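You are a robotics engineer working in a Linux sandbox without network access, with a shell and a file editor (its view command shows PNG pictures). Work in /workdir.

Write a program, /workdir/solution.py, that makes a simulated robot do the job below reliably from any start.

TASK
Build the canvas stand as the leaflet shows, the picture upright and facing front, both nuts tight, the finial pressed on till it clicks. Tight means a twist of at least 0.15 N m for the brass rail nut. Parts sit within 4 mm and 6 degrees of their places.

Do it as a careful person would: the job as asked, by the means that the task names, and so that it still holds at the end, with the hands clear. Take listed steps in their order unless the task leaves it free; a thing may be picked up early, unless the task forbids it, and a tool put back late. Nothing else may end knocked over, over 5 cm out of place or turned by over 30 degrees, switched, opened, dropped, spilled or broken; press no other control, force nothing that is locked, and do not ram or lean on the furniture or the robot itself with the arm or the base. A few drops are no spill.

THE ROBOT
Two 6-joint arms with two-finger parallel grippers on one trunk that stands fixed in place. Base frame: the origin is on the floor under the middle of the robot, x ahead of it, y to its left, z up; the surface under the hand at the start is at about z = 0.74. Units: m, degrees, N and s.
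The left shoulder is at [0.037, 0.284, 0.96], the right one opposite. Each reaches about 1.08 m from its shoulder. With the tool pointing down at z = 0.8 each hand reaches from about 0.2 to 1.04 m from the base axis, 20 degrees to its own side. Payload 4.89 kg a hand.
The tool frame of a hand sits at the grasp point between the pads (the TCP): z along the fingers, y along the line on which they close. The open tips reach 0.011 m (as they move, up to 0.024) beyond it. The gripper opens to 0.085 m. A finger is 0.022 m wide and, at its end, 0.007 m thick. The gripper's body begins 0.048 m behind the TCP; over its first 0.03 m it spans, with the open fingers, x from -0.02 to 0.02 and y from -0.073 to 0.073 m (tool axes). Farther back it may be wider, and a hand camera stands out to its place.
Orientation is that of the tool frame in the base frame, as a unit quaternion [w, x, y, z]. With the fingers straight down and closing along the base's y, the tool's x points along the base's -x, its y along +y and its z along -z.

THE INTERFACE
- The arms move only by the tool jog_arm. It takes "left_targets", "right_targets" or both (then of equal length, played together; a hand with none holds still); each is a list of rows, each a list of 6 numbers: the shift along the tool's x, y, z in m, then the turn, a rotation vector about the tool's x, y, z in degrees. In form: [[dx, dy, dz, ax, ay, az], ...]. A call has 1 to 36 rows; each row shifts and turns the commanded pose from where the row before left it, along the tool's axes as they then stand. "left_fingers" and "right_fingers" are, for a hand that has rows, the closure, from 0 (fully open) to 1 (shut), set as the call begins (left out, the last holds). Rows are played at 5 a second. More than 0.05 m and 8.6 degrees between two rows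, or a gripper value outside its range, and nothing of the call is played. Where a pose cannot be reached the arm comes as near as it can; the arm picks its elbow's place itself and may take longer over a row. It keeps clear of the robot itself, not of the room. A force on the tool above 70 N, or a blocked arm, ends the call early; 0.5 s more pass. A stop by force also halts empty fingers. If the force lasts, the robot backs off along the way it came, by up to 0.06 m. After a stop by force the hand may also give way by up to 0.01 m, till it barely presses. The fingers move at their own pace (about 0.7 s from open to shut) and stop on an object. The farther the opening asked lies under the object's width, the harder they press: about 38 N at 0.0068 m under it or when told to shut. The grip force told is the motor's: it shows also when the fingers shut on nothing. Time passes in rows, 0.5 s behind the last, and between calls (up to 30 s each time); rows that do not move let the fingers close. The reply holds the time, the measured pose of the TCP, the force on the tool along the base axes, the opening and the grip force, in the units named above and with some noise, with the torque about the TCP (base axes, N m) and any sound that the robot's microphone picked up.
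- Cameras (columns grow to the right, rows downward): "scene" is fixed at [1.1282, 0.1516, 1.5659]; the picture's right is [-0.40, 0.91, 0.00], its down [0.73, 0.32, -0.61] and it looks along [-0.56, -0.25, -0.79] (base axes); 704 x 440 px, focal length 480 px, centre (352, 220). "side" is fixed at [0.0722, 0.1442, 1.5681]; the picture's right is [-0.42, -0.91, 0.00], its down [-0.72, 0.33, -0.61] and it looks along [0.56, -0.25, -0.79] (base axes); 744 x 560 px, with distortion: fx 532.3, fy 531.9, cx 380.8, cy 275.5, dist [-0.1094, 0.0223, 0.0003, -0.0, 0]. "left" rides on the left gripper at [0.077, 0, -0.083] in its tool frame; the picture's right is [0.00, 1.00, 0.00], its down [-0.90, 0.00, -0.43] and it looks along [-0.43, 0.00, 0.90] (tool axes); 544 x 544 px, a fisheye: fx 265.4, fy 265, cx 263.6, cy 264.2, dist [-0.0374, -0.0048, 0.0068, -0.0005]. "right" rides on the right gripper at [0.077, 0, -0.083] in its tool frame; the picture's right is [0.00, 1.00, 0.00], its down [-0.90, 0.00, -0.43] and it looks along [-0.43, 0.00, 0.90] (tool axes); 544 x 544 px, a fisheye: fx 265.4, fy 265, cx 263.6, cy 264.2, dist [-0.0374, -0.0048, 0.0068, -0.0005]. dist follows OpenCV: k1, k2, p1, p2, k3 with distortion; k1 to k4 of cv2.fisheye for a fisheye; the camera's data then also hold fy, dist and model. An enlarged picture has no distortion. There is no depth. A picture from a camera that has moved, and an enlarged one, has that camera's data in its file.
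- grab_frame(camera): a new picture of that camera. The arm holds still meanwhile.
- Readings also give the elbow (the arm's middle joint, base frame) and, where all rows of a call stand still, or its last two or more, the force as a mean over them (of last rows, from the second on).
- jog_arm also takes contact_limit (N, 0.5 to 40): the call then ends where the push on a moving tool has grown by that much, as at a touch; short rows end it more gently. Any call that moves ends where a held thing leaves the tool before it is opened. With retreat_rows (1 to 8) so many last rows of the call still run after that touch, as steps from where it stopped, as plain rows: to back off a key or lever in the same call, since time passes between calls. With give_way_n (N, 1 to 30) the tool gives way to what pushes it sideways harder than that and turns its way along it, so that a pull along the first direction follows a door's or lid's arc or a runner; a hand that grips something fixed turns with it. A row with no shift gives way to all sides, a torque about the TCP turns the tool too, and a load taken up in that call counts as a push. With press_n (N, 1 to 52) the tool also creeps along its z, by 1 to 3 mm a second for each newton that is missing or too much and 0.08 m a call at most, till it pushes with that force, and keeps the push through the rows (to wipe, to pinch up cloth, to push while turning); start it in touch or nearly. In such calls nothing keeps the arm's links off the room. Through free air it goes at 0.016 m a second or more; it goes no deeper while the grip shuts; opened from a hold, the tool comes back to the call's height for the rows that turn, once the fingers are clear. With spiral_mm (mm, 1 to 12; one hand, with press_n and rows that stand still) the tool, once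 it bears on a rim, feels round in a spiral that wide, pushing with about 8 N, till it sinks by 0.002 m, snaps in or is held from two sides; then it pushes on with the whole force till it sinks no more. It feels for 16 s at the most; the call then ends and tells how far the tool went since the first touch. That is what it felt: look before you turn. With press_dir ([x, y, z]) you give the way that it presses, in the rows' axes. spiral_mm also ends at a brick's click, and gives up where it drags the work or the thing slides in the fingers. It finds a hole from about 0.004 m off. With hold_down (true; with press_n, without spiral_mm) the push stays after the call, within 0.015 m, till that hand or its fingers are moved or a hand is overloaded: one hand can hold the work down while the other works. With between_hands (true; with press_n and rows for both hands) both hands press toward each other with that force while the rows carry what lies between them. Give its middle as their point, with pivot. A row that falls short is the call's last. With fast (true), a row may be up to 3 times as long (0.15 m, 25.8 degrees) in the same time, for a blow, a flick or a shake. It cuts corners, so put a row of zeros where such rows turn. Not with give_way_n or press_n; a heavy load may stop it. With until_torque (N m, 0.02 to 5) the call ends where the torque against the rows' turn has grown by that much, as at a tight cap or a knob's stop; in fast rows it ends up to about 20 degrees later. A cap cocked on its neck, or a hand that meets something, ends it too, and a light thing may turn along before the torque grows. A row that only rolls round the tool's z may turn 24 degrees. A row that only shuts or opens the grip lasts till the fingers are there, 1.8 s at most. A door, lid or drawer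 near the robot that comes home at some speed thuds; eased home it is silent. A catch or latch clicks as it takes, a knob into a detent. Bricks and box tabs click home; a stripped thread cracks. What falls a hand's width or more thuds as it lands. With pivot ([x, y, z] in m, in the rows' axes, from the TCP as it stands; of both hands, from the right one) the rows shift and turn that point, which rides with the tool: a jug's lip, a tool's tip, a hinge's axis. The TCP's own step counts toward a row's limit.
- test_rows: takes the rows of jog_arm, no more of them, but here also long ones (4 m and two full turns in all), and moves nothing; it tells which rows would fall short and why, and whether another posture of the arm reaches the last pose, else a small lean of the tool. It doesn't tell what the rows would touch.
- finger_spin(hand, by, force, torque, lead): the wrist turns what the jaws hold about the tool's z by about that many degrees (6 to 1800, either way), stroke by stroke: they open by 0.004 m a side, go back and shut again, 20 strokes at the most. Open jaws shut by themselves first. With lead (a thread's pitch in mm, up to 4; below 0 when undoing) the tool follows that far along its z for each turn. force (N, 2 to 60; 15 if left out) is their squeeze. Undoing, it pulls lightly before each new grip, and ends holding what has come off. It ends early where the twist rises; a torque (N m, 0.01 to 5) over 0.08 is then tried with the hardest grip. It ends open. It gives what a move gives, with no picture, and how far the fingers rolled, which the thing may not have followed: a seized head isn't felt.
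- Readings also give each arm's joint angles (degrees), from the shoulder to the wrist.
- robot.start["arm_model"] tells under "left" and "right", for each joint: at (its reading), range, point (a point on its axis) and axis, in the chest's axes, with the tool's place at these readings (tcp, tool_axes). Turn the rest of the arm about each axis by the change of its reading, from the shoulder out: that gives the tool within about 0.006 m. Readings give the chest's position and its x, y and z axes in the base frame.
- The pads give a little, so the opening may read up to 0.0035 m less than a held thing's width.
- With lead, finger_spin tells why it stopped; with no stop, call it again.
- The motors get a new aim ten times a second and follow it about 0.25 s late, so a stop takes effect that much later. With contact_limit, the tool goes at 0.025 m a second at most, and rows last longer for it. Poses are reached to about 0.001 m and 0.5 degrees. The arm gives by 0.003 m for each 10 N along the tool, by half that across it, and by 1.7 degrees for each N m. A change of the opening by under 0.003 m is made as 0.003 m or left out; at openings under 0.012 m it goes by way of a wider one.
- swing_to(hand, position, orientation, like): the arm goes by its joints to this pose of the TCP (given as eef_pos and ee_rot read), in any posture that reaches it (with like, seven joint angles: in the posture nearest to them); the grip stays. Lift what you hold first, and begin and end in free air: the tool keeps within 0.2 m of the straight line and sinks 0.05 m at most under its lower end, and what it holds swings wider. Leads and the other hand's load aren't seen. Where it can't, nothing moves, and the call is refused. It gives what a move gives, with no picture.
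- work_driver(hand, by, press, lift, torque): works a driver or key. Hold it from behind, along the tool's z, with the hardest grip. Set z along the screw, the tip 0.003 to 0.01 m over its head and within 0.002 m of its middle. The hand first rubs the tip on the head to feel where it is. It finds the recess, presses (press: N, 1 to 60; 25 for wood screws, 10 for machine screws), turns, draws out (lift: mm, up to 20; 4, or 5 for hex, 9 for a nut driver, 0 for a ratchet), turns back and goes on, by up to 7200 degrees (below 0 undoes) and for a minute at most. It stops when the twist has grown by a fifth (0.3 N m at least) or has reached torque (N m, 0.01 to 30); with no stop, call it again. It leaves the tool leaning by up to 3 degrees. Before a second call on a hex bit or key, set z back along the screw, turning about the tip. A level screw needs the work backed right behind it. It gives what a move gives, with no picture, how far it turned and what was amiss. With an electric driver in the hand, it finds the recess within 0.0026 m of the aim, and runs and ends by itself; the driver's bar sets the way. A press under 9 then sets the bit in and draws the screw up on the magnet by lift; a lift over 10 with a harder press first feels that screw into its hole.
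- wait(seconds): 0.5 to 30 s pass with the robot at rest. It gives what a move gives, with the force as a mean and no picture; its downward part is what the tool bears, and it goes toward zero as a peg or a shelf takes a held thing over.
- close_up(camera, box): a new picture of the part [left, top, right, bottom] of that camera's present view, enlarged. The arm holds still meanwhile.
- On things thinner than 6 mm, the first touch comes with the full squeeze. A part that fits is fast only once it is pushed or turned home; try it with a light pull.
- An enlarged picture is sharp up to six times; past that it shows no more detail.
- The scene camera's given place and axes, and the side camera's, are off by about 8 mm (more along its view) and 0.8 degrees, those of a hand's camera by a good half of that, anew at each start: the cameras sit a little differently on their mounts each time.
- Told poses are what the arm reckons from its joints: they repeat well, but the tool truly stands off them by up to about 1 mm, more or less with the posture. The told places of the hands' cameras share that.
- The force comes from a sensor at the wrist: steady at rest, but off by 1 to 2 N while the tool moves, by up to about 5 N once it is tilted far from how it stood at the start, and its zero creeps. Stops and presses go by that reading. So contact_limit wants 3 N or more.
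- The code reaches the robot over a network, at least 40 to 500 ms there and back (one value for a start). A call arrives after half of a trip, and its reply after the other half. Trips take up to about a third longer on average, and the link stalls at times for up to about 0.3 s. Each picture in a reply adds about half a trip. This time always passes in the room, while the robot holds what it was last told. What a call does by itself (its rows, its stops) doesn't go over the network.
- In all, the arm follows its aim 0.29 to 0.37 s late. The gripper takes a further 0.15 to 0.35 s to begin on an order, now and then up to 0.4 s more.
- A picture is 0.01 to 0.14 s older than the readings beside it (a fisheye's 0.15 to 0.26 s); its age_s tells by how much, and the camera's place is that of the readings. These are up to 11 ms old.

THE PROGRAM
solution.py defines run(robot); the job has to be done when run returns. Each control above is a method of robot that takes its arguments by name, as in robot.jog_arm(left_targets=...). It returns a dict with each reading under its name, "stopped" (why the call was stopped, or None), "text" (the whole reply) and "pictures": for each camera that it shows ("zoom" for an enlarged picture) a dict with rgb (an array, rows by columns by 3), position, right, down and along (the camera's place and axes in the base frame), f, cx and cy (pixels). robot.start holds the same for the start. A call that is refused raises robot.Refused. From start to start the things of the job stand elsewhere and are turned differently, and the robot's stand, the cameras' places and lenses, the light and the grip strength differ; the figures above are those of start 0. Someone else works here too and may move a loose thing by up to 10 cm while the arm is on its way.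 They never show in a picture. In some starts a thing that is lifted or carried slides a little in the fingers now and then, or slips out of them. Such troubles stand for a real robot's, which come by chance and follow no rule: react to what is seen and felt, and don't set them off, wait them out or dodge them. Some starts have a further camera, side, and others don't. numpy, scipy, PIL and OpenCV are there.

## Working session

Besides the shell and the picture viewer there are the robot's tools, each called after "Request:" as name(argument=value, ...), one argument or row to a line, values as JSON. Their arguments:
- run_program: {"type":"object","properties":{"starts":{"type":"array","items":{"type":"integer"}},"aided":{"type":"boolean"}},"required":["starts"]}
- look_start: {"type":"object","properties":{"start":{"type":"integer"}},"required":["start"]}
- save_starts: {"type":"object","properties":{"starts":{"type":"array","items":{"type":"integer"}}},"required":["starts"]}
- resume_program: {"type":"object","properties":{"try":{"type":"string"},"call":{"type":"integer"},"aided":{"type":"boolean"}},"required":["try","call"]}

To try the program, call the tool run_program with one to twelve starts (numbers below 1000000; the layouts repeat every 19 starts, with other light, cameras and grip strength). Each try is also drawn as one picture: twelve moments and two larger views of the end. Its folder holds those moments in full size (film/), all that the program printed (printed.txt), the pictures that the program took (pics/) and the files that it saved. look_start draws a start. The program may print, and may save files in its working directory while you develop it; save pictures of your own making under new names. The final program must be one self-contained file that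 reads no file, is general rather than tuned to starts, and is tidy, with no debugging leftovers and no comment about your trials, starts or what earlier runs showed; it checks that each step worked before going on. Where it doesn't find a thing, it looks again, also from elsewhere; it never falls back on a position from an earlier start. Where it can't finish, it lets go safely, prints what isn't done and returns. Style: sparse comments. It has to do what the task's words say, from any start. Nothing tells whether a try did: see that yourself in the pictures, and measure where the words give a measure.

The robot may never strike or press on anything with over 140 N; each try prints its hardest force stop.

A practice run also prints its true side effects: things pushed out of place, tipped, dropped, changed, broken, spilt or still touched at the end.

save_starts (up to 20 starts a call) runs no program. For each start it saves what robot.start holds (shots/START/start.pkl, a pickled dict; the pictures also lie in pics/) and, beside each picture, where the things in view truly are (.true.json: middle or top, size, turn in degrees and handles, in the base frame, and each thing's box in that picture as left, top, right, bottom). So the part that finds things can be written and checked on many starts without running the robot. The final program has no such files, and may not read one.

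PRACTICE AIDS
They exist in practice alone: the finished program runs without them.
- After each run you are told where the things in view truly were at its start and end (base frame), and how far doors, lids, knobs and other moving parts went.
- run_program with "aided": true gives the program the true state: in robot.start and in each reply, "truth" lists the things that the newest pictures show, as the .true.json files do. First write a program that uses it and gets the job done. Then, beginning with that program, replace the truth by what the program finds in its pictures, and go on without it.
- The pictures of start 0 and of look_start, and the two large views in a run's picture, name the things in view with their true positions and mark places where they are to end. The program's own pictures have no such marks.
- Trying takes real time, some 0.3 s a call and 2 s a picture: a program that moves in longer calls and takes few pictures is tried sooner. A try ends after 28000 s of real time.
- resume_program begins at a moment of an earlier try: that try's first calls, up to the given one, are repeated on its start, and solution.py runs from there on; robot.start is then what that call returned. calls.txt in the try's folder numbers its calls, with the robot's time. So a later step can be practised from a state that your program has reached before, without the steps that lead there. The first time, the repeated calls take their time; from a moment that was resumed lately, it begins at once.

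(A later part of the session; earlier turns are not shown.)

Request:
run_program(
  starts=[105,124,114,116,117,118,119,121,122,123,125,128],
)

```text
start 105: the program ran to its end; ended at 629 s after 239 calls; force stops 0; side effects: none; picture: runs/023_start105/film.png
truly, at the start (base frame, m): easel foot middle [0.7, -0.12, 0.767], turned -180.0 degrees; easel upright middle [0.862, -0.113, 0.747], turned -178.0 degrees; ledge peg middle [0.559, -0.066, 0.758], turned 143.0 degrees; easel upright middle [0.9, -0.105, 0.747], turned -180.0 degrees; ledge peg middle [0.493, 0.06, 0.758], turned -49.0 degrees; canvas ledge middle [0.505, -0.11, 0.751], turned -90.0 degrees; easel top rail middle [1.029, -0.136, 0.747], turned -99.0 degrees; easel mast middle [0.946, -0.075, 0.746], turned -179.0 degrees; little sunset canvas middle [0.414, -0.262, 0.838], turned 105.0 degrees; canvas clamp middle [0.394, -0.102, 0.752], turned -145.0 degrees; blue dipper pot middle [0.384, 0.021, 0.765], turned -106.0 degrees; brass rail nut middle [0.699, 0.007, 0.747], turned 120.0 degrees; brass rail nut middle [0.759, 0.042, 0.747], turned -80.0 degrees; mast finial middle [0.583, 0.04, 0.752], turned 74.0 degrees; leaflet middle [0.699, -0.337, 0.873], turned -179.0 degrees; slotted canvas block middle [0.414, -0.262, 0.756], turned -75.0 degrees
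truly, at the end (base frame, m): easel foot middle [0.701, -0.121, 0.767], turned 179.0 degrees; easel upright middle [0.782, -0.169, 0.865], turned 179.0 degrees; ledge peg middle [0.542, -0.143, 0.748], turned 15.0 degrees; easel upright middle [0.618, -0.167, 0.865], turned 179.0 degrees; ledge peg middle [0.783, -0.151, 0.814], turned -2.0 degrees; canvas ledge middle [0.505, -0.11, 0.751], turned -90.0 degrees; easel top rail middle [1.029, -0.136, 0.747], turned -99.0 degrees; easel mast middle [0.946, -0.075, 0.746], turned -179.0 degrees; little sunset canvas middle [0.414, -0.262, 0.838], turned 105.0 degrees; canvas clamp middle [0.394, -0.102, 0.752], turned -145.0 degrees; blue dipper pot middle [0.384, 0.021, 0.765], turned -106.0 degrees; brass rail nut middle [0.699, 0.007, 0.747], turned 120.0 degrees; brass rail nut middle [0.759, 0.042, 0.747], turned -80.0 degrees; mast finial middle [0.583, 0.04, 0.752], turned 74.0 degrees; leaflet middle [0.655, -0.539, 0.873], turned 0.0 degrees
[240 c88] Setback: the upright is not where it was
[453 c189] Setback: the part left the fingers
[502 c202] Setback: the peg is not where it was
[543 c214] Setback: the peg is not where it was
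[583 c226] Setback: the peg is not where it was
[623 c238] Setback: the peg is not where it was
[623 c238] Stopped: the peg could not be fitted. Not fitted: peg, ledge, rail, nut, nut, mast, canvas, clamp, pot, finial.
629.3 calls 239 cpu 178 wall 1659

start 124: the program ran to its end; ended at 986 s after 388 calls; force stops 0; side effects: none; picture: runs/023_start124/film.png
truly, at the start (base frame, m): easel foot middle [0.7, -0.12, 0.767], turned -180.0 degrees; easel upright middle [0.862, -0.112, 0.747], turned -178.0 degrees; ledge peg middle [0.559, -0.066, 0.758], turned 143.0 degrees; easel upright middle [0.9, -0.105, 0.747], turned -180.0 degrees; ledge peg middle [0.493, 0.061, 0.758], turned -49.0 degrees; canvas ledge middle [0.506, -0.11, 0.751], turned -90.0 degrees; easel top rail middle [1.029, -0.136, 0.747], turned -99.0 degrees; easel mast middle [0.946, -0.074, 0.746], turned -179.0 degrees; little sunset canvas middle [0.414, -0.262, 0.838], turned 105.0 degrees; canvas clamp middle [0.394, -0.102, 0.752], turned -145.0 degrees; blue dipper pot middle [0.384, 0.021, 0.765], turned -106.0 degrees; brass rail nut middle [0.699, 0.007, 0.747], turned 120.0 degrees; brass rail nut middle [0.759, 0.042, 0.747], turned -80.0 degrees; mast finial middle [0.583, 0.041, 0.752], turned 74.0 degrees; leaflet middle [0.699, -0.336, 0.873], turned -179.0 degrees; leaflet middle [0.655, -0.539, 0.873], turned 0.0 degrees
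truly, at the end (base frame, m): easel foot middle [0.7, -0.121, 0.767], turned -180.0 degrees; easel upright middle [0.782, -0.166, 0.865], turned -180.0 degrees; ledge peg middle [0.618, -0.15, 0.814], turned -174.0 degrees; easel upright middle [0.618, -0.167, 0.865], turned 180.0 degrees; ledge peg middle [0.782, -0.15, 0.814], turned -2.0 degrees; canvas ledge middle [0.7, -0.148, 0.833], turned -180.0 degrees; easel top rail middle [1.005, -0.127, 0.747], turned -102.0 degrees; easel mast middle [0.47, -0.094, 0.746], turned 179.0 degrees; little sunset canvas middle [0.414, -0.262, 0.838], turned 105.0 degrees; canvas clamp middle [0.394, -0.102, 0.752], turned -145.0 degrees; blue dipper pot middle [0.384, 0.021, 0.765], turned -106.0 degrees; brass rail nut middle [0.699, 0.007, 0.747], turned 120.0 degrees; brass rail nut middle [0.759, 0.042, 0.747], turned -80.0 degrees; mast finial middle [0.583, 0.041, 0.752], turned 74.0 degrees; leaflet middle [0.655, -0.539, 0.873], turned 0.0 degrees
truly, parts that move: brown carton right bottom flap turns from 90 (shut) to 0 (open) degrees: -0 at the start, -0 to -0 on the way, -0 at the end
[459 c221] Setback: the part left the fingers
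[622 c287] Setback: the rail is not where it was
[756 c324] Setback: the rail is not where it was
[771 c330] Setback: no grip gets the rail to its place
[877 c357] Setback: the rail is not where it was
[974 c386] Setback: the rail is not where it was
[974 c386] Stopped: the rail could not be fitted. Not fitted: rail, nut, nut, mast, canvas, clamp, pot, finial.
985.6 calls 388 cpu 308 wall 2402

start 114: the program ran to its end; ended at 1542 s after 614 calls; force stops 0; side effects: mini nut1 was dropped, not set down; mini ledge was dropped, not set down; mini rail was dropped, not set down; picture: runs/023_start114/film.png
truly, at the start (base frame, m): easel foot middle [0.593, -0.185, 0.767], turned -178.0 degrees; easel upright middle [0.741, -0.134, 0.747], turned 175.0 degrees; ledge peg middle [0.665, -0.021, 0.758], turned 99.0 degrees; easel upright middle [0.794, -0.172, 0.747], turned -176.0 degrees; ledge peg middle [0.49, 0.024, 0.758], turned 22.0 degrees; canvas ledge middle [0.405, -0.16, 0.751], turned -90.0 degrees; easel top rail middle [0.915, -0.096, 0.747], turned 84.0 degrees; easel mast middle [0.839, -0.168, 0.746], turned 180.0 degrees; little sunset canvas middle [0.31, -0.187, 0.838], turned 65.0 degrees; canvas clamp middle [0.299, -0.039, 0.752], turned -119.0 degrees; blue dipper pot middle [0.404, -0.01, 0.765], turned -62.0 degrees; brass rail nut middle [0.626, -0.018, 0.747], turned -102.0 degrees; brass rail nut middle [0.55, -0.034, 0.747], turned 113.0 degrees; mast finial middle [0.47, -0.05, 0.752], turned -63.0 degrees; leaflet middle [0.6, -0.391, 0.873], turned -180.0 degrees; leaflet middle [0.555, -0.589, 0.873], turned 0.0 degrees
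truly, at the end (base frame, m): easel foot middle [0.594, -0.188, 0.767], turned -178.0 degrees; easel upright middle [0.677, -0.232, 0.865], turned -179.0 degrees; ledge peg middle [0.513, -0.22, 0.814], turned 180.0 degrees; easel upright middle [0.513, -0.237, 0.865], turned -179.0 degrees; ledge peg middle [0.676, -0.215, 0.814], turned -22.0 degrees; canvas ledge middle [0.595, -0.215, 0.833], turned -178.0 degrees; easel top rail middle [0.595, -0.251, 0.951], turned 2.0 degrees; easel mast middle [0.595, -0.242, 0.909], turned -178.0 degrees; little sunset canvas middle [0.595, -0.224, 0.927], turned -178.0 degrees; canvas clamp middle [0.595, -0.25, 1.02], turned -178.0 degrees; blue dipper pot middle [0.592, -0.132, 0.781], turned 119.0 degrees; brass rail nut middle [0.677, -0.25, 0.965], turned -10.0 degrees; brass rail nut middle [0.514, -0.255, 0.965], turned 36.0 degrees; mast finial middle [0.596, -0.27, 1.057], turned 118.0 degrees; leaflet middle [0.555, -0.589, 0.873], turned 0.0 degrees
truly, parts that move: brown carton right bottom flap turns from 90 (shut) to 0 (open) degrees: -0 at the start, -0 to -0 on the way, -0 at the end
[411 c206] Setback: the part left the fingers
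[544 c260] Setback: the part left the fingers
[649 c308] Setback: the part left the fingers
[912 c363] Setback: the part left the fingers
[1534 c612] The canvas stand is built.
1542.2 calls 614 cpu 225 wall 3351

start 116: the program ran to its end; ended at 2367 s after 463 calls; force stops 0; side effects: none; picture: runs/023_start116/film.png
truly, at the start (base frame, m): easel foot middle [0.542, -0.127, 0.767], turned 179.0 degrees; easel upright middle [0.698, -0.057, 0.747], turned 174.0 degrees; ledge peg middle [0.644, 0.005, 0.758], turned -26.0 degrees; easel upright middle [0.75, -0.105, 0.747], turned -180.0 degrees; ledge peg middle [0.849, -0.249, 0.758], turned 70.0 degrees; canvas ledge middle [0.348, -0.049, 0.751], turned -93.0 degrees; easel top rail middle [0.876, -0.051, 0.747], turned 91.0 degrees; easel mast middle [0.795, -0.096, 0.746], turned -178.0 degrees; little sunset canvas middle [0.251, -0.232, 0.838], turned 119.0 degrees; canvas clamp middle [0.267, -0.042, 0.752], turned -98.0 degrees; blue dipper pot middle [0.246, 0.033, 0.765], turned -103.0 degrees; brass rail nut middle [0.58, 0.002, 0.747], turned 66.0 degrees; brass rail nut middle [0.52, 0.02, 0.747], turned -164.0 degrees; mast finial middle [0.441, 0.017, 0.752], turned 40.0 degrees; leaflet middle [0.55, -0.341, 0.873], turned -180.0 degrees; leaflet middle [0.505, -0.539, 0.873], turned 0.0 degrees
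truly, at the end (base frame, m): easel foot middle [0.543, -0.13, 0.767], turned 178.0 degrees; easel upright middle [0.624, -0.18, 0.865], turned 178.0 degrees; ledge peg middle [0.624, -0.162, 0.814], turned 23.0 degrees; easel upright middle [0.459, -0.173, 0.865], turned 178.0 degrees; ledge peg middle [0.46, -0.156, 0.814], turned -2.0 degrees; canvas ledge middle [0.296, -0.006, 0.767], turned -115.0 degrees; easel top rail middle [0.876, -0.051, 0.747], turned 91.0 degrees; easel mast middle [0.795, -0.096, 0.746], turned -178.0 degrees; little sunset canvas middle [0.251, -0.232, 0.838], turned 119.0 degrees; canvas clamp middle [0.267, -0.041, 0.752], turned -98.0 degrees; blue dipper pot middle [0.246, 0.033, 0.765], turned -103.0 degrees; brass rail nut middle [0.58, 0.002, 0.747], turned 66.0 degrees; brass rail nut middle [0.52, 0.02, 0.747], turned -164.0 degrees; mast finial middle [0.441, 0.017, 0.752], turned 40.0 degrees; leaflet middle [0.505, -0.539, 0.873], turned 0.0 degrees
[214 c78] Setback: the part left the fingers
[322 c124] Setback: the part left the fingers
[535 c220] Setback: the part left the fingers
[1267 c318] Setback: no ledge was found
[1603 c365] Setback: no ledge was found
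[1966 c413] Setback: no ledge was found
[2352 c461] Setback: no ledge was found
[2352 c461] Stopped: the ledge could not be fitted. Not fitted: ledge, rail, nut, nut, mast, canvas, clamp, pot, finial.
2366.5 calls 463 cpu 3617 wall 6903

start 117: the program ran to its end; ended at 1278 s after 507 calls; force stops 0; side effects: none; picture: runs/023_start117/film.png
truly, at the start (base frame, m): easel foot middle [0.589, 0.021, 0.767], turned -176.0 degrees; easel upright middle [0.751, 0.046, 0.747], turned 178.0 degrees; ledge peg middle [0.71, 0.15, 0.758], turned 154.0 degrees; easel upright middle [0.795, 0.064, 0.747], turned 179.0 degrees; ledge peg middle [0.667, 0.203, 0.758], turned 127.0 degrees; canvas ledge middle [0.408, 0.055, 0.751], turned -92.0 degrees; easel top rail middle [0.933, 0.116, 0.747], turned -88.0 degrees; easel mast middle [0.852, 0.066, 0.746], turned -177.0 degrees; little sunset canvas middle [0.304, -0.009, 0.838], turned 76.0 degrees; canvas clamp middle [0.312, 0.106, 0.752], turned -102.0 degrees; blue dipper pot middle [0.29, 0.186, 0.765], turned -122.0 degrees; brass rail nut middle [0.618, 0.198, 0.747], turned 148.0 degrees; brass rail nut middle [0.559, 0.188, 0.747], turned 71.0 degrees; mast finial middle [0.495, 0.185, 0.752], turned -155.0 degrees; leaflet middle [0.6, -0.191, 0.873], turned -180.0 degrees; leaflet middle [0.555, -0.389, 0.873], turned 0.0 degrees
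truly, at the end (base frame, m): easel foot middle [0.59, 0.019, 0.767], turned -176.0 degrees; easel upright middle [0.675, -0.02, 0.865], turned -177.0 degrees; ledge peg middle [0.51, -0.016, 0.814], turned -170.0 degrees; easel upright middle [0.511, -0.032, 0.865], turned -177.0 degrees; ledge peg middle [0.674, -0.003, 0.814], turned 177.0 degrees; canvas ledge middle [0.592, -0.008, 0.833], turned -176.0 degrees; easel top rail middle [0.594, -0.042, 0.951], turned 4.0 degrees; easel mast middle [0.593, -0.034, 0.909], turned -176.0 degrees; little sunset canvas middle [0.593, -0.015, 0.927], turned -176.0 degrees; canvas clamp middle [0.594, -0.042, 1.02], turned -176.0 degrees; blue dipper pot middle [0.585, 0.075, 0.781], turned 62.0 degrees; brass rail nut middle [0.513, -0.05, 0.965], turned -117.0 degrees; brass rail nut middle [0.676, -0.038, 0.965], turned 132.0 degrees; mast finial middle [0.595, -0.062, 1.057], turned -68.0 degrees
truly, parts that move: brown carton right wall turns from 90 (shut) to 0 (open) degrees: 2 at the start, 2 to 2 on the way, 2 at the end
[187 c75] Setback: the part left the fingers
[447 c210] Setback: the part left the fingers
[1268 c505] The canvas stand is built.
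1278.0 calls 507 cpu 153 wall 2839

start 118: the program ran to its end; ended at 1503 s after 601 calls; force stops 0; side effects: none; picture: runs/023_start118/film.png
truly, at the start (base frame, m): easel foot middle [0.532, -0.162, 0.767], turned 175.0 degrees; easel upright middle [0.683, -0.13, 0.747], turned -177.0 degrees; ledge peg middle [0.74, -0.008, 0.758], turned -125.0 degrees; easel upright middle [0.734, -0.158, 0.747], turned -180.0 degrees; ledge peg middle [0.619, -0.01, 0.758], turned -42.0 degrees; canvas ledge middle [0.346, -0.141, 0.751], turned -84.0 degrees; easel top rail middle [0.88, -0.105, 0.747], turned 93.0 degrees; easel mast middle [0.798, -0.183, 0.746], turned 178.0 degrees; little sunset canvas middle [0.254, -0.322, 0.838], turned 107.0 degrees; canvas clamp middle [0.22, -0.12, 0.752], turned -84.0 degrees; blue dipper pot middle [0.237, -0.03, 0.765], turned 158.0 degrees; brass rail nut middle [0.55, -0.016, 0.747], turned -86.0 degrees; brass rail nut middle [0.5, 0.003, 0.747], turned 76.0 degrees; mast finial middle [0.432, -0.033, 0.752], turned 98.0 degrees; leaflet middle [0.55, -0.382, 0.873], turned 179.0 degrees; leaflet middle [0.505, -0.589, 0.873], turned 0.0 degrees
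truly, at the end (base frame, m): easel foot middle [0.532, -0.163, 0.767], turned 176.0 degrees; easel upright middle [0.61, -0.216, 0.865], turned 175.0 degrees; ledge peg middle [0.611, -0.199, 0.814], turned 169.0 degrees; easel upright middle [0.446, -0.203, 0.865], turned 175.0 degrees; ledge peg middle [0.448, -0.186, 0.814], turned 2.0 degrees; canvas ledge middle [0.53, -0.191, 0.833], turned 176.0 degrees; easel top rail middle [0.527, -0.227, 0.95], turned -4.0 degrees; easel mast middle [0.528, -0.218, 0.908], turned 176.0 degrees; little sunset canvas middle [0.529, -0.199, 0.927], turned 176.0 degrees; canvas clamp middle [0.527, -0.226, 1.019], turned 175.0 degrees; blue dipper pot middle [0.536, -0.108, 0.781], turned -117.0 degrees; brass rail nut middle [0.445, -0.222, 0.965], turned 89.0 degrees; brass rail nut middle [0.609, -0.235, 0.965], turned 178.0 degrees; mast finial middle [0.526, -0.246, 1.057], turned 17.0 degrees; leaflet middle [0.505, -0.589, 0.873], turned 0.0 degrees
truly, parts that move: brown carton right wall turns from 90 (shut) to 0 (open) degrees: 2 at the start, 2 to 2 on the way, 2 at the end
[319 c149] Setback: the part left the fingers
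[397 c170] Setback: the part left the fingers
[476 c217] Setback: the part left the fingers
[887 c345] Setback: the part left the fingers
[1495 c599] The canvas stand is built.
1503.3 calls 601 cpu 217 wall 3318

start 119: the program ran to its end; ended at 1331 s after 511 calls; force stops 0; side effects: none; picture: runs/023_start119/film.png
truly, at the start (base frame, m): easel foot middle [0.557, -0.175, 0.767], turned 178.0 degrees; easel upright middle [0.693, -0.161, 0.747], turned -180.0 degrees; ledge peg middle [0.435, 0.004, 0.758], turned -97.0 degrees; easel upright middle [0.744, -0.092, 0.747], turned -177.0 degrees; ledge peg middle [0.4, -0.035, 0.758], turned -54.0 degrees; canvas ledge middle [0.333, -0.131, 0.751], turned -90.0 degrees; easel top rail middle [0.863, -0.146, 0.747], turned 87.0 degrees; easel mast middle [0.805, -0.255, 0.746], turned 177.0 degrees; little sunset canvas middle [0.271, -0.29, 0.838], turned 90.0 degrees; canvas clamp middle [0.237, -0.17, 0.752], turned -159.0 degrees; blue dipper pot middle [0.251, -0.038, 0.765], turned -37.0 degrees; brass rail nut middle [0.553, -0.011, 0.747], turned 122.0 degrees; brass rail nut middle [0.5, -0.025, 0.747], turned 90.0 degrees; mast finial middle [0.403, -0.103, 0.752], turned 100.0 degrees; leaflet middle [0.558, -0.386, 0.873], turned -179.0 degrees; leaflet middle [0.505, -0.589, 0.873], turned 0.0 degrees
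truly, at the end (base frame, m): easel foot middle [0.557, -0.177, 0.767], turned 178.0 degrees; easel upright middle [0.474, -0.22, 0.865], turned 178.0 degrees; ledge peg middle [0.638, -0.209, 0.814], turned 19.0 degrees; easel upright middle [0.637, -0.225, 0.865], turned 177.0 degrees; ledge peg middle [0.474, -0.203, 0.814], turned 19.0 degrees; canvas ledge middle [0.556, -0.204, 0.833], turned 178.0 degrees; easel top rail middle [0.554, -0.238, 0.951], turned -2.0 degrees; easel mast middle [0.555, -0.231, 0.909], turned 178.0 degrees; little sunset canvas middle [0.554, -0.211, 0.927], turned 178.0 degrees; canvas clamp middle [0.555, -0.239, 1.02], turned 178.0 degrees; blue dipper pot middle [0.558, -0.122, 0.781], turned 65.0 degrees; brass rail nut middle [0.636, -0.243, 0.965], turned -94.0 degrees; brass rail nut middle [0.473, -0.238, 0.965], turned 169.0 degrees; mast finial middle [0.554, -0.258, 1.057], turned -160.0 degrees; leaflet middle [0.505, -0.589, 0.873], turned 0.0 degrees
truly, parts that move: brown carton right wall turns from 90 (shut) to 0 (open) degrees: 2 at the start, 2 to 2 on the way, 2 at the end
[421 c196] Setback: the part left the fingers
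[967 c327] Setback: no free way for the right arm
[1323 c509] The canvas stand is built.
1331.2 calls 511 cpu 271 wall 3112

start 121: the program ran to its end; ended at 1586 s after 602 calls; force stops 0; side effects: none; picture: runs/023_start121/film.png
truly, at the start (base frame, m): easel foot middle [0.644, -0.017, 0.767], turned -178.0 degrees; easel upright middle [0.8, -0.005, 0.747], turned -180.0 degrees; ledge peg middle [0.483, 0.12, 0.758], turned 146.0 degrees; easel upright middle [0.839, -0.003, 0.747], turned 178.0 degrees; ledge peg middle [0.447, 0.143, 0.758], turned 168.0 degrees; canvas ledge middle [0.455, -0.01, 0.751], turned -90.0 degrees; easel top rail middle [0.977, -0.071, 0.747], turned -80.0 degrees; easel mast middle [0.897, -0.004, 0.746], turned -176.0 degrees; little sunset canvas middle [0.359, -0.079, 0.838], turned 101.0 degrees; canvas clamp middle [0.367, 0.066, 0.752], turned -168.0 degrees; blue dipper pot middle [0.332, 0.138, 0.765], turned 93.0 degrees; brass rail nut middle [0.758, 0.13, 0.747], turned 75.0 degrees; brass rail nut middle [0.648, 0.135, 0.747], turned 122.0 degrees; mast finial middle [0.534, 0.124, 0.752], turned -50.0 degrees; leaflet middle [0.646, -0.228, 0.873], turned -179.0 degrees; slotted canvas block middle [0.359, -0.079, 0.756], turned -79.0 degrees
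truly, at the end (base frame, m): easel foot middle [0.644, -0.019, 0.767], turned -178.0 degrees; easel upright middle [0.727, -0.063, 0.865], turned -179.0 degrees; ledge peg middle [0.563, -0.05, 0.814], turned 25.0 degrees; easel upright middle [0.563, -0.067, 0.865], turned -179.0 degrees; ledge peg middle [0.726, -0.046, 0.814], turned 175.0 degrees; canvas ledge middle [0.645, -0.046, 0.833], turned -178.0 degrees; easel top rail middle [0.645, -0.082, 0.951], turned 2.0 degrees; easel mast middle [0.645, -0.073, 0.908], turned -178.0 degrees; little sunset canvas middle [0.644, -0.054, 0.928], turned -179.0 degrees; canvas clamp middle [0.645, -0.081, 1.019], turned -179.0 degrees; blue dipper pot middle [0.642, 0.038, 0.781], turned 169.0 degrees; brass rail nut middle [0.727, -0.081, 0.965], turned 80.0 degrees; brass rail nut middle [0.564, -0.086, 0.965], turned 178.0 degrees; mast finial middle [0.646, -0.102, 1.057], turned 31.0 degrees
truly, parts that move: brown carton right wall turns from 90 (shut) to 0 (open) degrees: 2 at the start, 2 to 2 on the way, 2 at the end
[250 c106] Setback: the part left the fingers
[339 c153] Setback: the part left the fingers
[445 c200] Setback: the part left the fingers
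[1160 c378] Setback: the fingers did not get the mast
[1577 c600] The canvas stand is built.
1586.2 calls 602 cpu 221 wall 3308

start 122: the program ran to its end; ended at 735 s after 263 calls; force stops 0; side effects: none; picture: runs/023_start122/film.png
truly, at the start (base frame, m): easel foot middle [0.579, -0.074, 0.767], turned -173.0 degrees; easel upright middle [0.746, -0.066, 0.747], turned -169.0 degrees; ledge peg middle [0.802, 0.094, 0.758], turned 56.0 degrees; easel upright middle [0.8, -0.055, 0.747], turned -180.0 degrees; ledge peg middle [0.636, 0.123, 0.758], turned -19.0 degrees; canvas ledge middle [0.402, -0.034, 0.751], turned 87.0 degrees; easel top rail middle [0.927, -0.008, 0.747], turned -80.0 degrees; easel mast middle [0.849, -0.044, 0.746], turned -179.0 degrees; little sunset canvas middle [0.314, -0.128, 0.838], turned 87.0 degrees; canvas clamp middle [0.279, -0.012, 0.752], turned 169.0 degrees; blue dipper pot middle [0.294, 0.081, 0.765], turned -108.0 degrees; brass rail nut middle [0.654, 0.071, 0.747], turned -123.0 degrees; brass rail nut middle [0.567, 0.065, 0.747], turned 97.0 degrees; mast finial middle [0.464, 0.08, 0.752], turned 89.0 degrees; leaflet middle [0.6, -0.291, 0.873], turned -180.0 degrees; leaflet middle [0.555, -0.489, 0.873], turned 0.0 degrees
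truly, at the end (base frame, m): easel foot middle [0.58, -0.075, 0.767], turned -173.0 degrees; easel upright middle [0.505, -0.131, 0.865], turned -173.0 degrees; ledge peg middle [0.502, -0.114, 0.814], turned 71.0 degrees; easel upright middle [0.667, -0.112, 0.865], turned -173.0 degrees; ledge peg middle [0.665, -0.095, 0.814], turned 173.0 degrees; canvas ledge middle [0.632, -0.189, 0.771], turned -178.0 degrees; easel top rail middle [0.927, -0.008, 0.747], turned -80.0 degrees; easel mast middle [0.849, -0.044, 0.746], turned -179.0 degrees; little sunset canvas middle [0.314, -0.128, 0.838], turned 87.0 degrees; canvas clamp middle [0.279, -0.012, 0.752], turned 169.0 degrees; blue dipper pot middle [0.294, 0.081, 0.765], turned -108.0 degrees; brass rail nut middle [0.654, 0.071, 0.747], turned -123.0 degrees; brass rail nut middle [0.567, 0.065, 0.747], turned 97.0 degrees; mast finial middle [0.464, 0.08, 0.752], turned 89.0 degrees; leaflet middle [0.555, -0.489, 0.873], turned 0.0 degrees
[164 c50] Setback: the part left the fingers
[255 c90] Setback: the upright is not where it was
[366 c136] Setback: the part left the fingers
[555 c228] Setback: the part left the fingers
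[630 c245] Setback: the part left the fingers
[697 c257] Setback: no grip gets the ledge to its place
[714 c259] Setback: no grip gets the ledge to its place
[714 c260] Setback: no grip gets the ledge to its place
[714 c261] Setback: no grip gets the ledge to its place
[714 c261] Stopped: the ledge could not be fitted. Not fitted: ledge, rail, nut, nut, mast, canvas, clamp, pot, finial.
735.1 calls 263 cpu 245 wall 1863

start 123: the program ran to its end; ended at 1561 s after 413 calls; force stops 0; side effects: mini rail on the floor; picture: runs/023_start123/film.png
truly, at the start (base frame, m): easel foot middle [0.611, -0.128, 0.767], turned 177.0 degrees; easel upright middle [0.761, -0.07, 0.747], turned -177.0 degrees; ledge peg middle [0.471, -0.101, 0.758], turned -15.0 degrees; easel upright middle [0.8, -0.105, 0.747], turned -180.0 degrees; ledge peg middle [0.546, 0.052, 0.758], turned 149.0 degrees; canvas ledge middle [0.405, -0.11, 0.751], turned -90.0 degrees; easel top rail middle [0.921, -0.066, 0.747], turned -86.0 degrees; easel mast middle [0.848, -0.115, 0.746], turned 177.0 degrees; little sunset canvas middle [0.293, -0.168, 0.838], turned 87.0 degrees; canvas clamp middle [0.331, -0.042, 0.752], turned -91.0 degrees; blue dipper pot middle [0.327, 0.054, 0.765], turned 149.0 degrees; brass rail nut middle [0.615, 0.017, 0.747], turned -103.0 degrees; brass rail nut middle [0.522, 0.004, 0.747], turned -5.0 degrees; mast finial middle [0.451, 0.052, 0.752], turned 61.0 degrees; leaflet middle [0.6, -0.341, 0.873], turned -180.0 degrees; leaflet middle [0.555, -0.539, 0.873], turned 0.0 degrees
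truly, at the end (base frame, m): easel foot middle [0.611, -0.13, 0.767], turned 177.0 degrees; easel upright middle [0.691, -0.18, 0.865], turned 177.0 degrees; ledge peg middle [0.528, -0.154, 0.814], turned 5.0 degrees; easel upright middle [0.527, -0.171, 0.865], turned 177.0 degrees; ledge peg middle [0.691, -0.164, 0.814], turned 172.0 degrees; canvas ledge middle [0.61, -0.157, 0.833], turned 177.0 degrees; easel top rail middle [1.664, 0.174, 0.007], turned -92.0 degrees; easel mast middle [0.848, -0.115, 0.746], turned 177.0 degrees; little sunset canvas middle [0.293, -0.168, 0.838], turned 87.0 degrees; canvas clamp middle [0.331, -0.042, 0.752], turned -91.0 degrees; blue dipper pot middle [0.327, 0.054, 0.765], turned 149.0 degrees; brass rail nut middle [0.615, 0.017, 0.747], turned -103.0 degrees; brass rail nut middle [0.522, 0.004, 0.747], turned -5.0 degrees; mast finial middle [0.451, 0.052, 0.752], turned 61.0 degrees; leaflet middle [0.555, -0.539, 0.873], turned 0.0 degrees
truly, parts that move: brown carton right bottom flap turns from 90 (shut) to 0 (open) degrees: -0 at the start, -0 to -0 on the way, -0 at the end
[461 c228] Setback: the part left the fingers
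[880 c302] Setback: no rail was found
[1134 c341] Setback: no rail was found
[1311 c375] Setback: no rail was found
[1548 c411] Setback: no rail was found
[1548 c411] Stopped: the rail could not be fitted. Not fitted: rail, nut, nut, mast, canvas, clamp, pot, finial.
1560.8 calls 413 cpu 1287 wall 4015

start 125: the program ran to its end; ended at 1845 s after 545 calls; force stops 0; side effects: none; picture: runs/023_start125/film.png
truly, at the start (base frame, m): easel foot middle [0.664, -0.11, 0.767], turned -178.0 degrees; easel upright middle [0.813, -0.107, 0.747], turned 179.0 degrees; ledge peg middle [0.795, 0.027, 0.758], turned 0.0 degrees; easel upright middle [0.865, -0.043, 0.747], turned 177.0 degrees; ledge peg middle [0.593, 0.008, 0.758], turned 6.0 degrees; canvas ledge middle [0.477, -0.114, 0.751], turned -85.0 degrees; easel top rail middle [0.986, -0.018, 0.747], turned 91.0 degrees; easel mast middle [0.925, -0.168, 0.746], turned -176.0 degrees; little sunset canvas middle [0.36, -0.174, 0.838], turned 102.0 degrees; canvas clamp middle [0.375, -0.031, 0.752], turned 113.0 degrees; blue dipper pot middle [0.388, 0.048, 0.765], turned -86.0 degrees; brass rail nut middle [0.635, 0.046, 0.747], turned 120.0 degrees; brass rail nut middle [0.55, 0.038, 0.747], turned -97.0 degrees; mast finial middle [0.499, 0.051, 0.752], turned -137.0 degrees; leaflet middle [0.65, -0.341, 0.873], turned -180.0 degrees; leaflet middle [0.605, -0.539, 0.873], turned 0.0 degrees
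truly, at the end (base frame, m): easel foot middle [0.657, -0.115, 0.767], turned 180.0 degrees; easel upright middle [0.739, -0.162, 0.865], turned 180.0 degrees; ledge peg middle [0.739, -0.145, 0.814], turned 6.0 degrees; easel upright middle [0.575, -0.16, 0.865], turned 180.0 degrees; ledge peg middle [0.575, -0.144, 0.814], turned 3.0 degrees; canvas ledge middle [0.656, -0.143, 0.833], turned 179.0 degrees; easel top rail middle [0.656, -0.178, 0.951], turned 179.0 degrees; easel mast middle [0.925, -0.168, 0.746], turned -176.0 degrees; little sunset canvas middle [0.36, -0.174, 0.838], turned 102.0 degrees; canvas clamp middle [0.375, -0.031, 0.752], turned 113.0 degrees; blue dipper pot middle [0.388, 0.048, 0.765], turned -86.0 degrees; brass rail nut middle [0.738, -0.181, 0.965], turned -91.0 degrees; brass rail nut middle [0.637, -0.158, 0.842], turned 119.0 degrees; mast finial middle [0.499, 0.051, 0.752], turned -137.0 degrees; leaflet middle [0.605, -0.539, 0.873], turned 0.0 degrees
truly, parts that move: brown carton back bottom flap turns from 90 (shut) to 0 (open) degrees: 0 at the start, 0 to 0 on the way, 0 at the end
[435 c166] Setback: the part left the fingers
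[721 c291] Setback: the part left the fingers
[974 c329] Setback: no grip gets the nut to its place
[1073 c346] Setback: the nut is not where it was
[1415 c430] Setback: no nut was found
[1482 c449] Setback: no place to look from
[1552 c468] Setback: no place to look from
[1619 c486] Setback: no place to look from
[1759 c526] Setback: no nut was found
[1830 c544] Setback: no place to look from
[1830 c544] Stopped: the nut could not be fitted. Not fitted: nut, mast, canvas, clamp, pot, finial.
1845.1 calls 545 cpu 660 wall 3733

start 128: the program ran to its end; ended at 1752 s after 611 calls; force stops 0; side effects: none; picture: runs/023_start128/film.png
truly, at the start (base frame, m): easel foot middle [0.629, -0.012, 0.767], turned 3.0 degrees; easel upright middle [0.812, -0.005, 0.747], turned -180.0 degrees; ledge peg middle [0.761, 0.109, 0.758], turned -131.0 degrees; easel upright middle [0.852, -0.022, 0.747], turned -177.0 degrees; ledge peg middle [0.578, 0.132, 0.758], turned -75.0 degrees; canvas ledge middle [0.469, -0.015, 0.751], turned -90.0 degrees; easel top rail middle [0.979, 0.042, 0.747], turned -82.0 degrees; easel mast middle [0.9, -0.04, 0.746], turned 179.0 degrees; little sunset canvas middle [0.373, -0.11, 0.838], turned 91.0 degrees; canvas clamp middle [0.372, 0.047, 0.752], turned -120.0 degrees; blue dipper pot middle [0.344, 0.147, 0.765], turned -138.0 degrees; brass rail nut middle [0.691, 0.135, 0.747], turned 81.0 degrees; brass rail nut middle [0.62, 0.139, 0.747], turned 98.0 degrees; mast finial middle [0.486, 0.136, 0.752], turned 1.0 degrees; leaflet middle [0.65, -0.241, 0.873], turned -180.0 degrees; leaflet middle [0.605, -0.439, 0.873], turned 0.0 degrees
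truly, at the end (base frame, m): easel foot middle [0.629, -0.011, 0.767], turned 2.0 degrees; easel upright middle [0.545, 0.031, 0.865], turned 1.0 degrees; ledge peg middle [0.546, 0.014, 0.814], turned -157.0 degrees; easel upright middle [0.709, 0.038, 0.865], turned -178.0 degrees; ledge peg middle [0.709, 0.021, 0.814], turned -4.0 degrees; canvas ledge middle [0.628, 0.016, 0.833], turned 2.0 degrees; easel top rail middle [0.626, 0.051, 0.951], turned 2.0 degrees; easel mast middle [0.626, 0.042, 0.909], turned 2.0 degrees; little sunset canvas middle [0.628, 0.023, 0.927], turned 3.0 degrees; canvas clamp middle [0.626, 0.05, 1.02], turned 2.0 degrees; blue dipper pot middle [0.632, -0.067, 0.781], turned 0.0 degrees; brass rail nut middle [0.545, 0.049, 0.965], turned 66.0 degrees; brass rail nut middle [0.708, 0.056, 0.965], turned 72.0 degrees; mast finial middle [0.625, 0.07, 1.057], turned 11.0 degrees
[1048 c379] Setback: the nut does not go in
[1742 c609] The canvas stand is built.
1751.4 calls 611 cpu 159 wall 3516
```

```bash
cd /workdir; ls; wc -l src/*.py; ls runs | tail -15
```

```text
dev
pics
runs
shots
solution.py
src
start0
   194 src/a_geometry.py
   348 src/b_parts.py
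   216 src/c_arm.py
   318 src/d_vision.py
   272 src/e_cell.py
   244 src/f_plan.py
   473 src/g_job.py
  2065 total
022_start115
022_start120
022_start129
023_start105
023_start114
023_start116
023_start117
023_start118
023_start119
023_start121
023_start122
023_start123
023_start124
023_start125
023_start128
```

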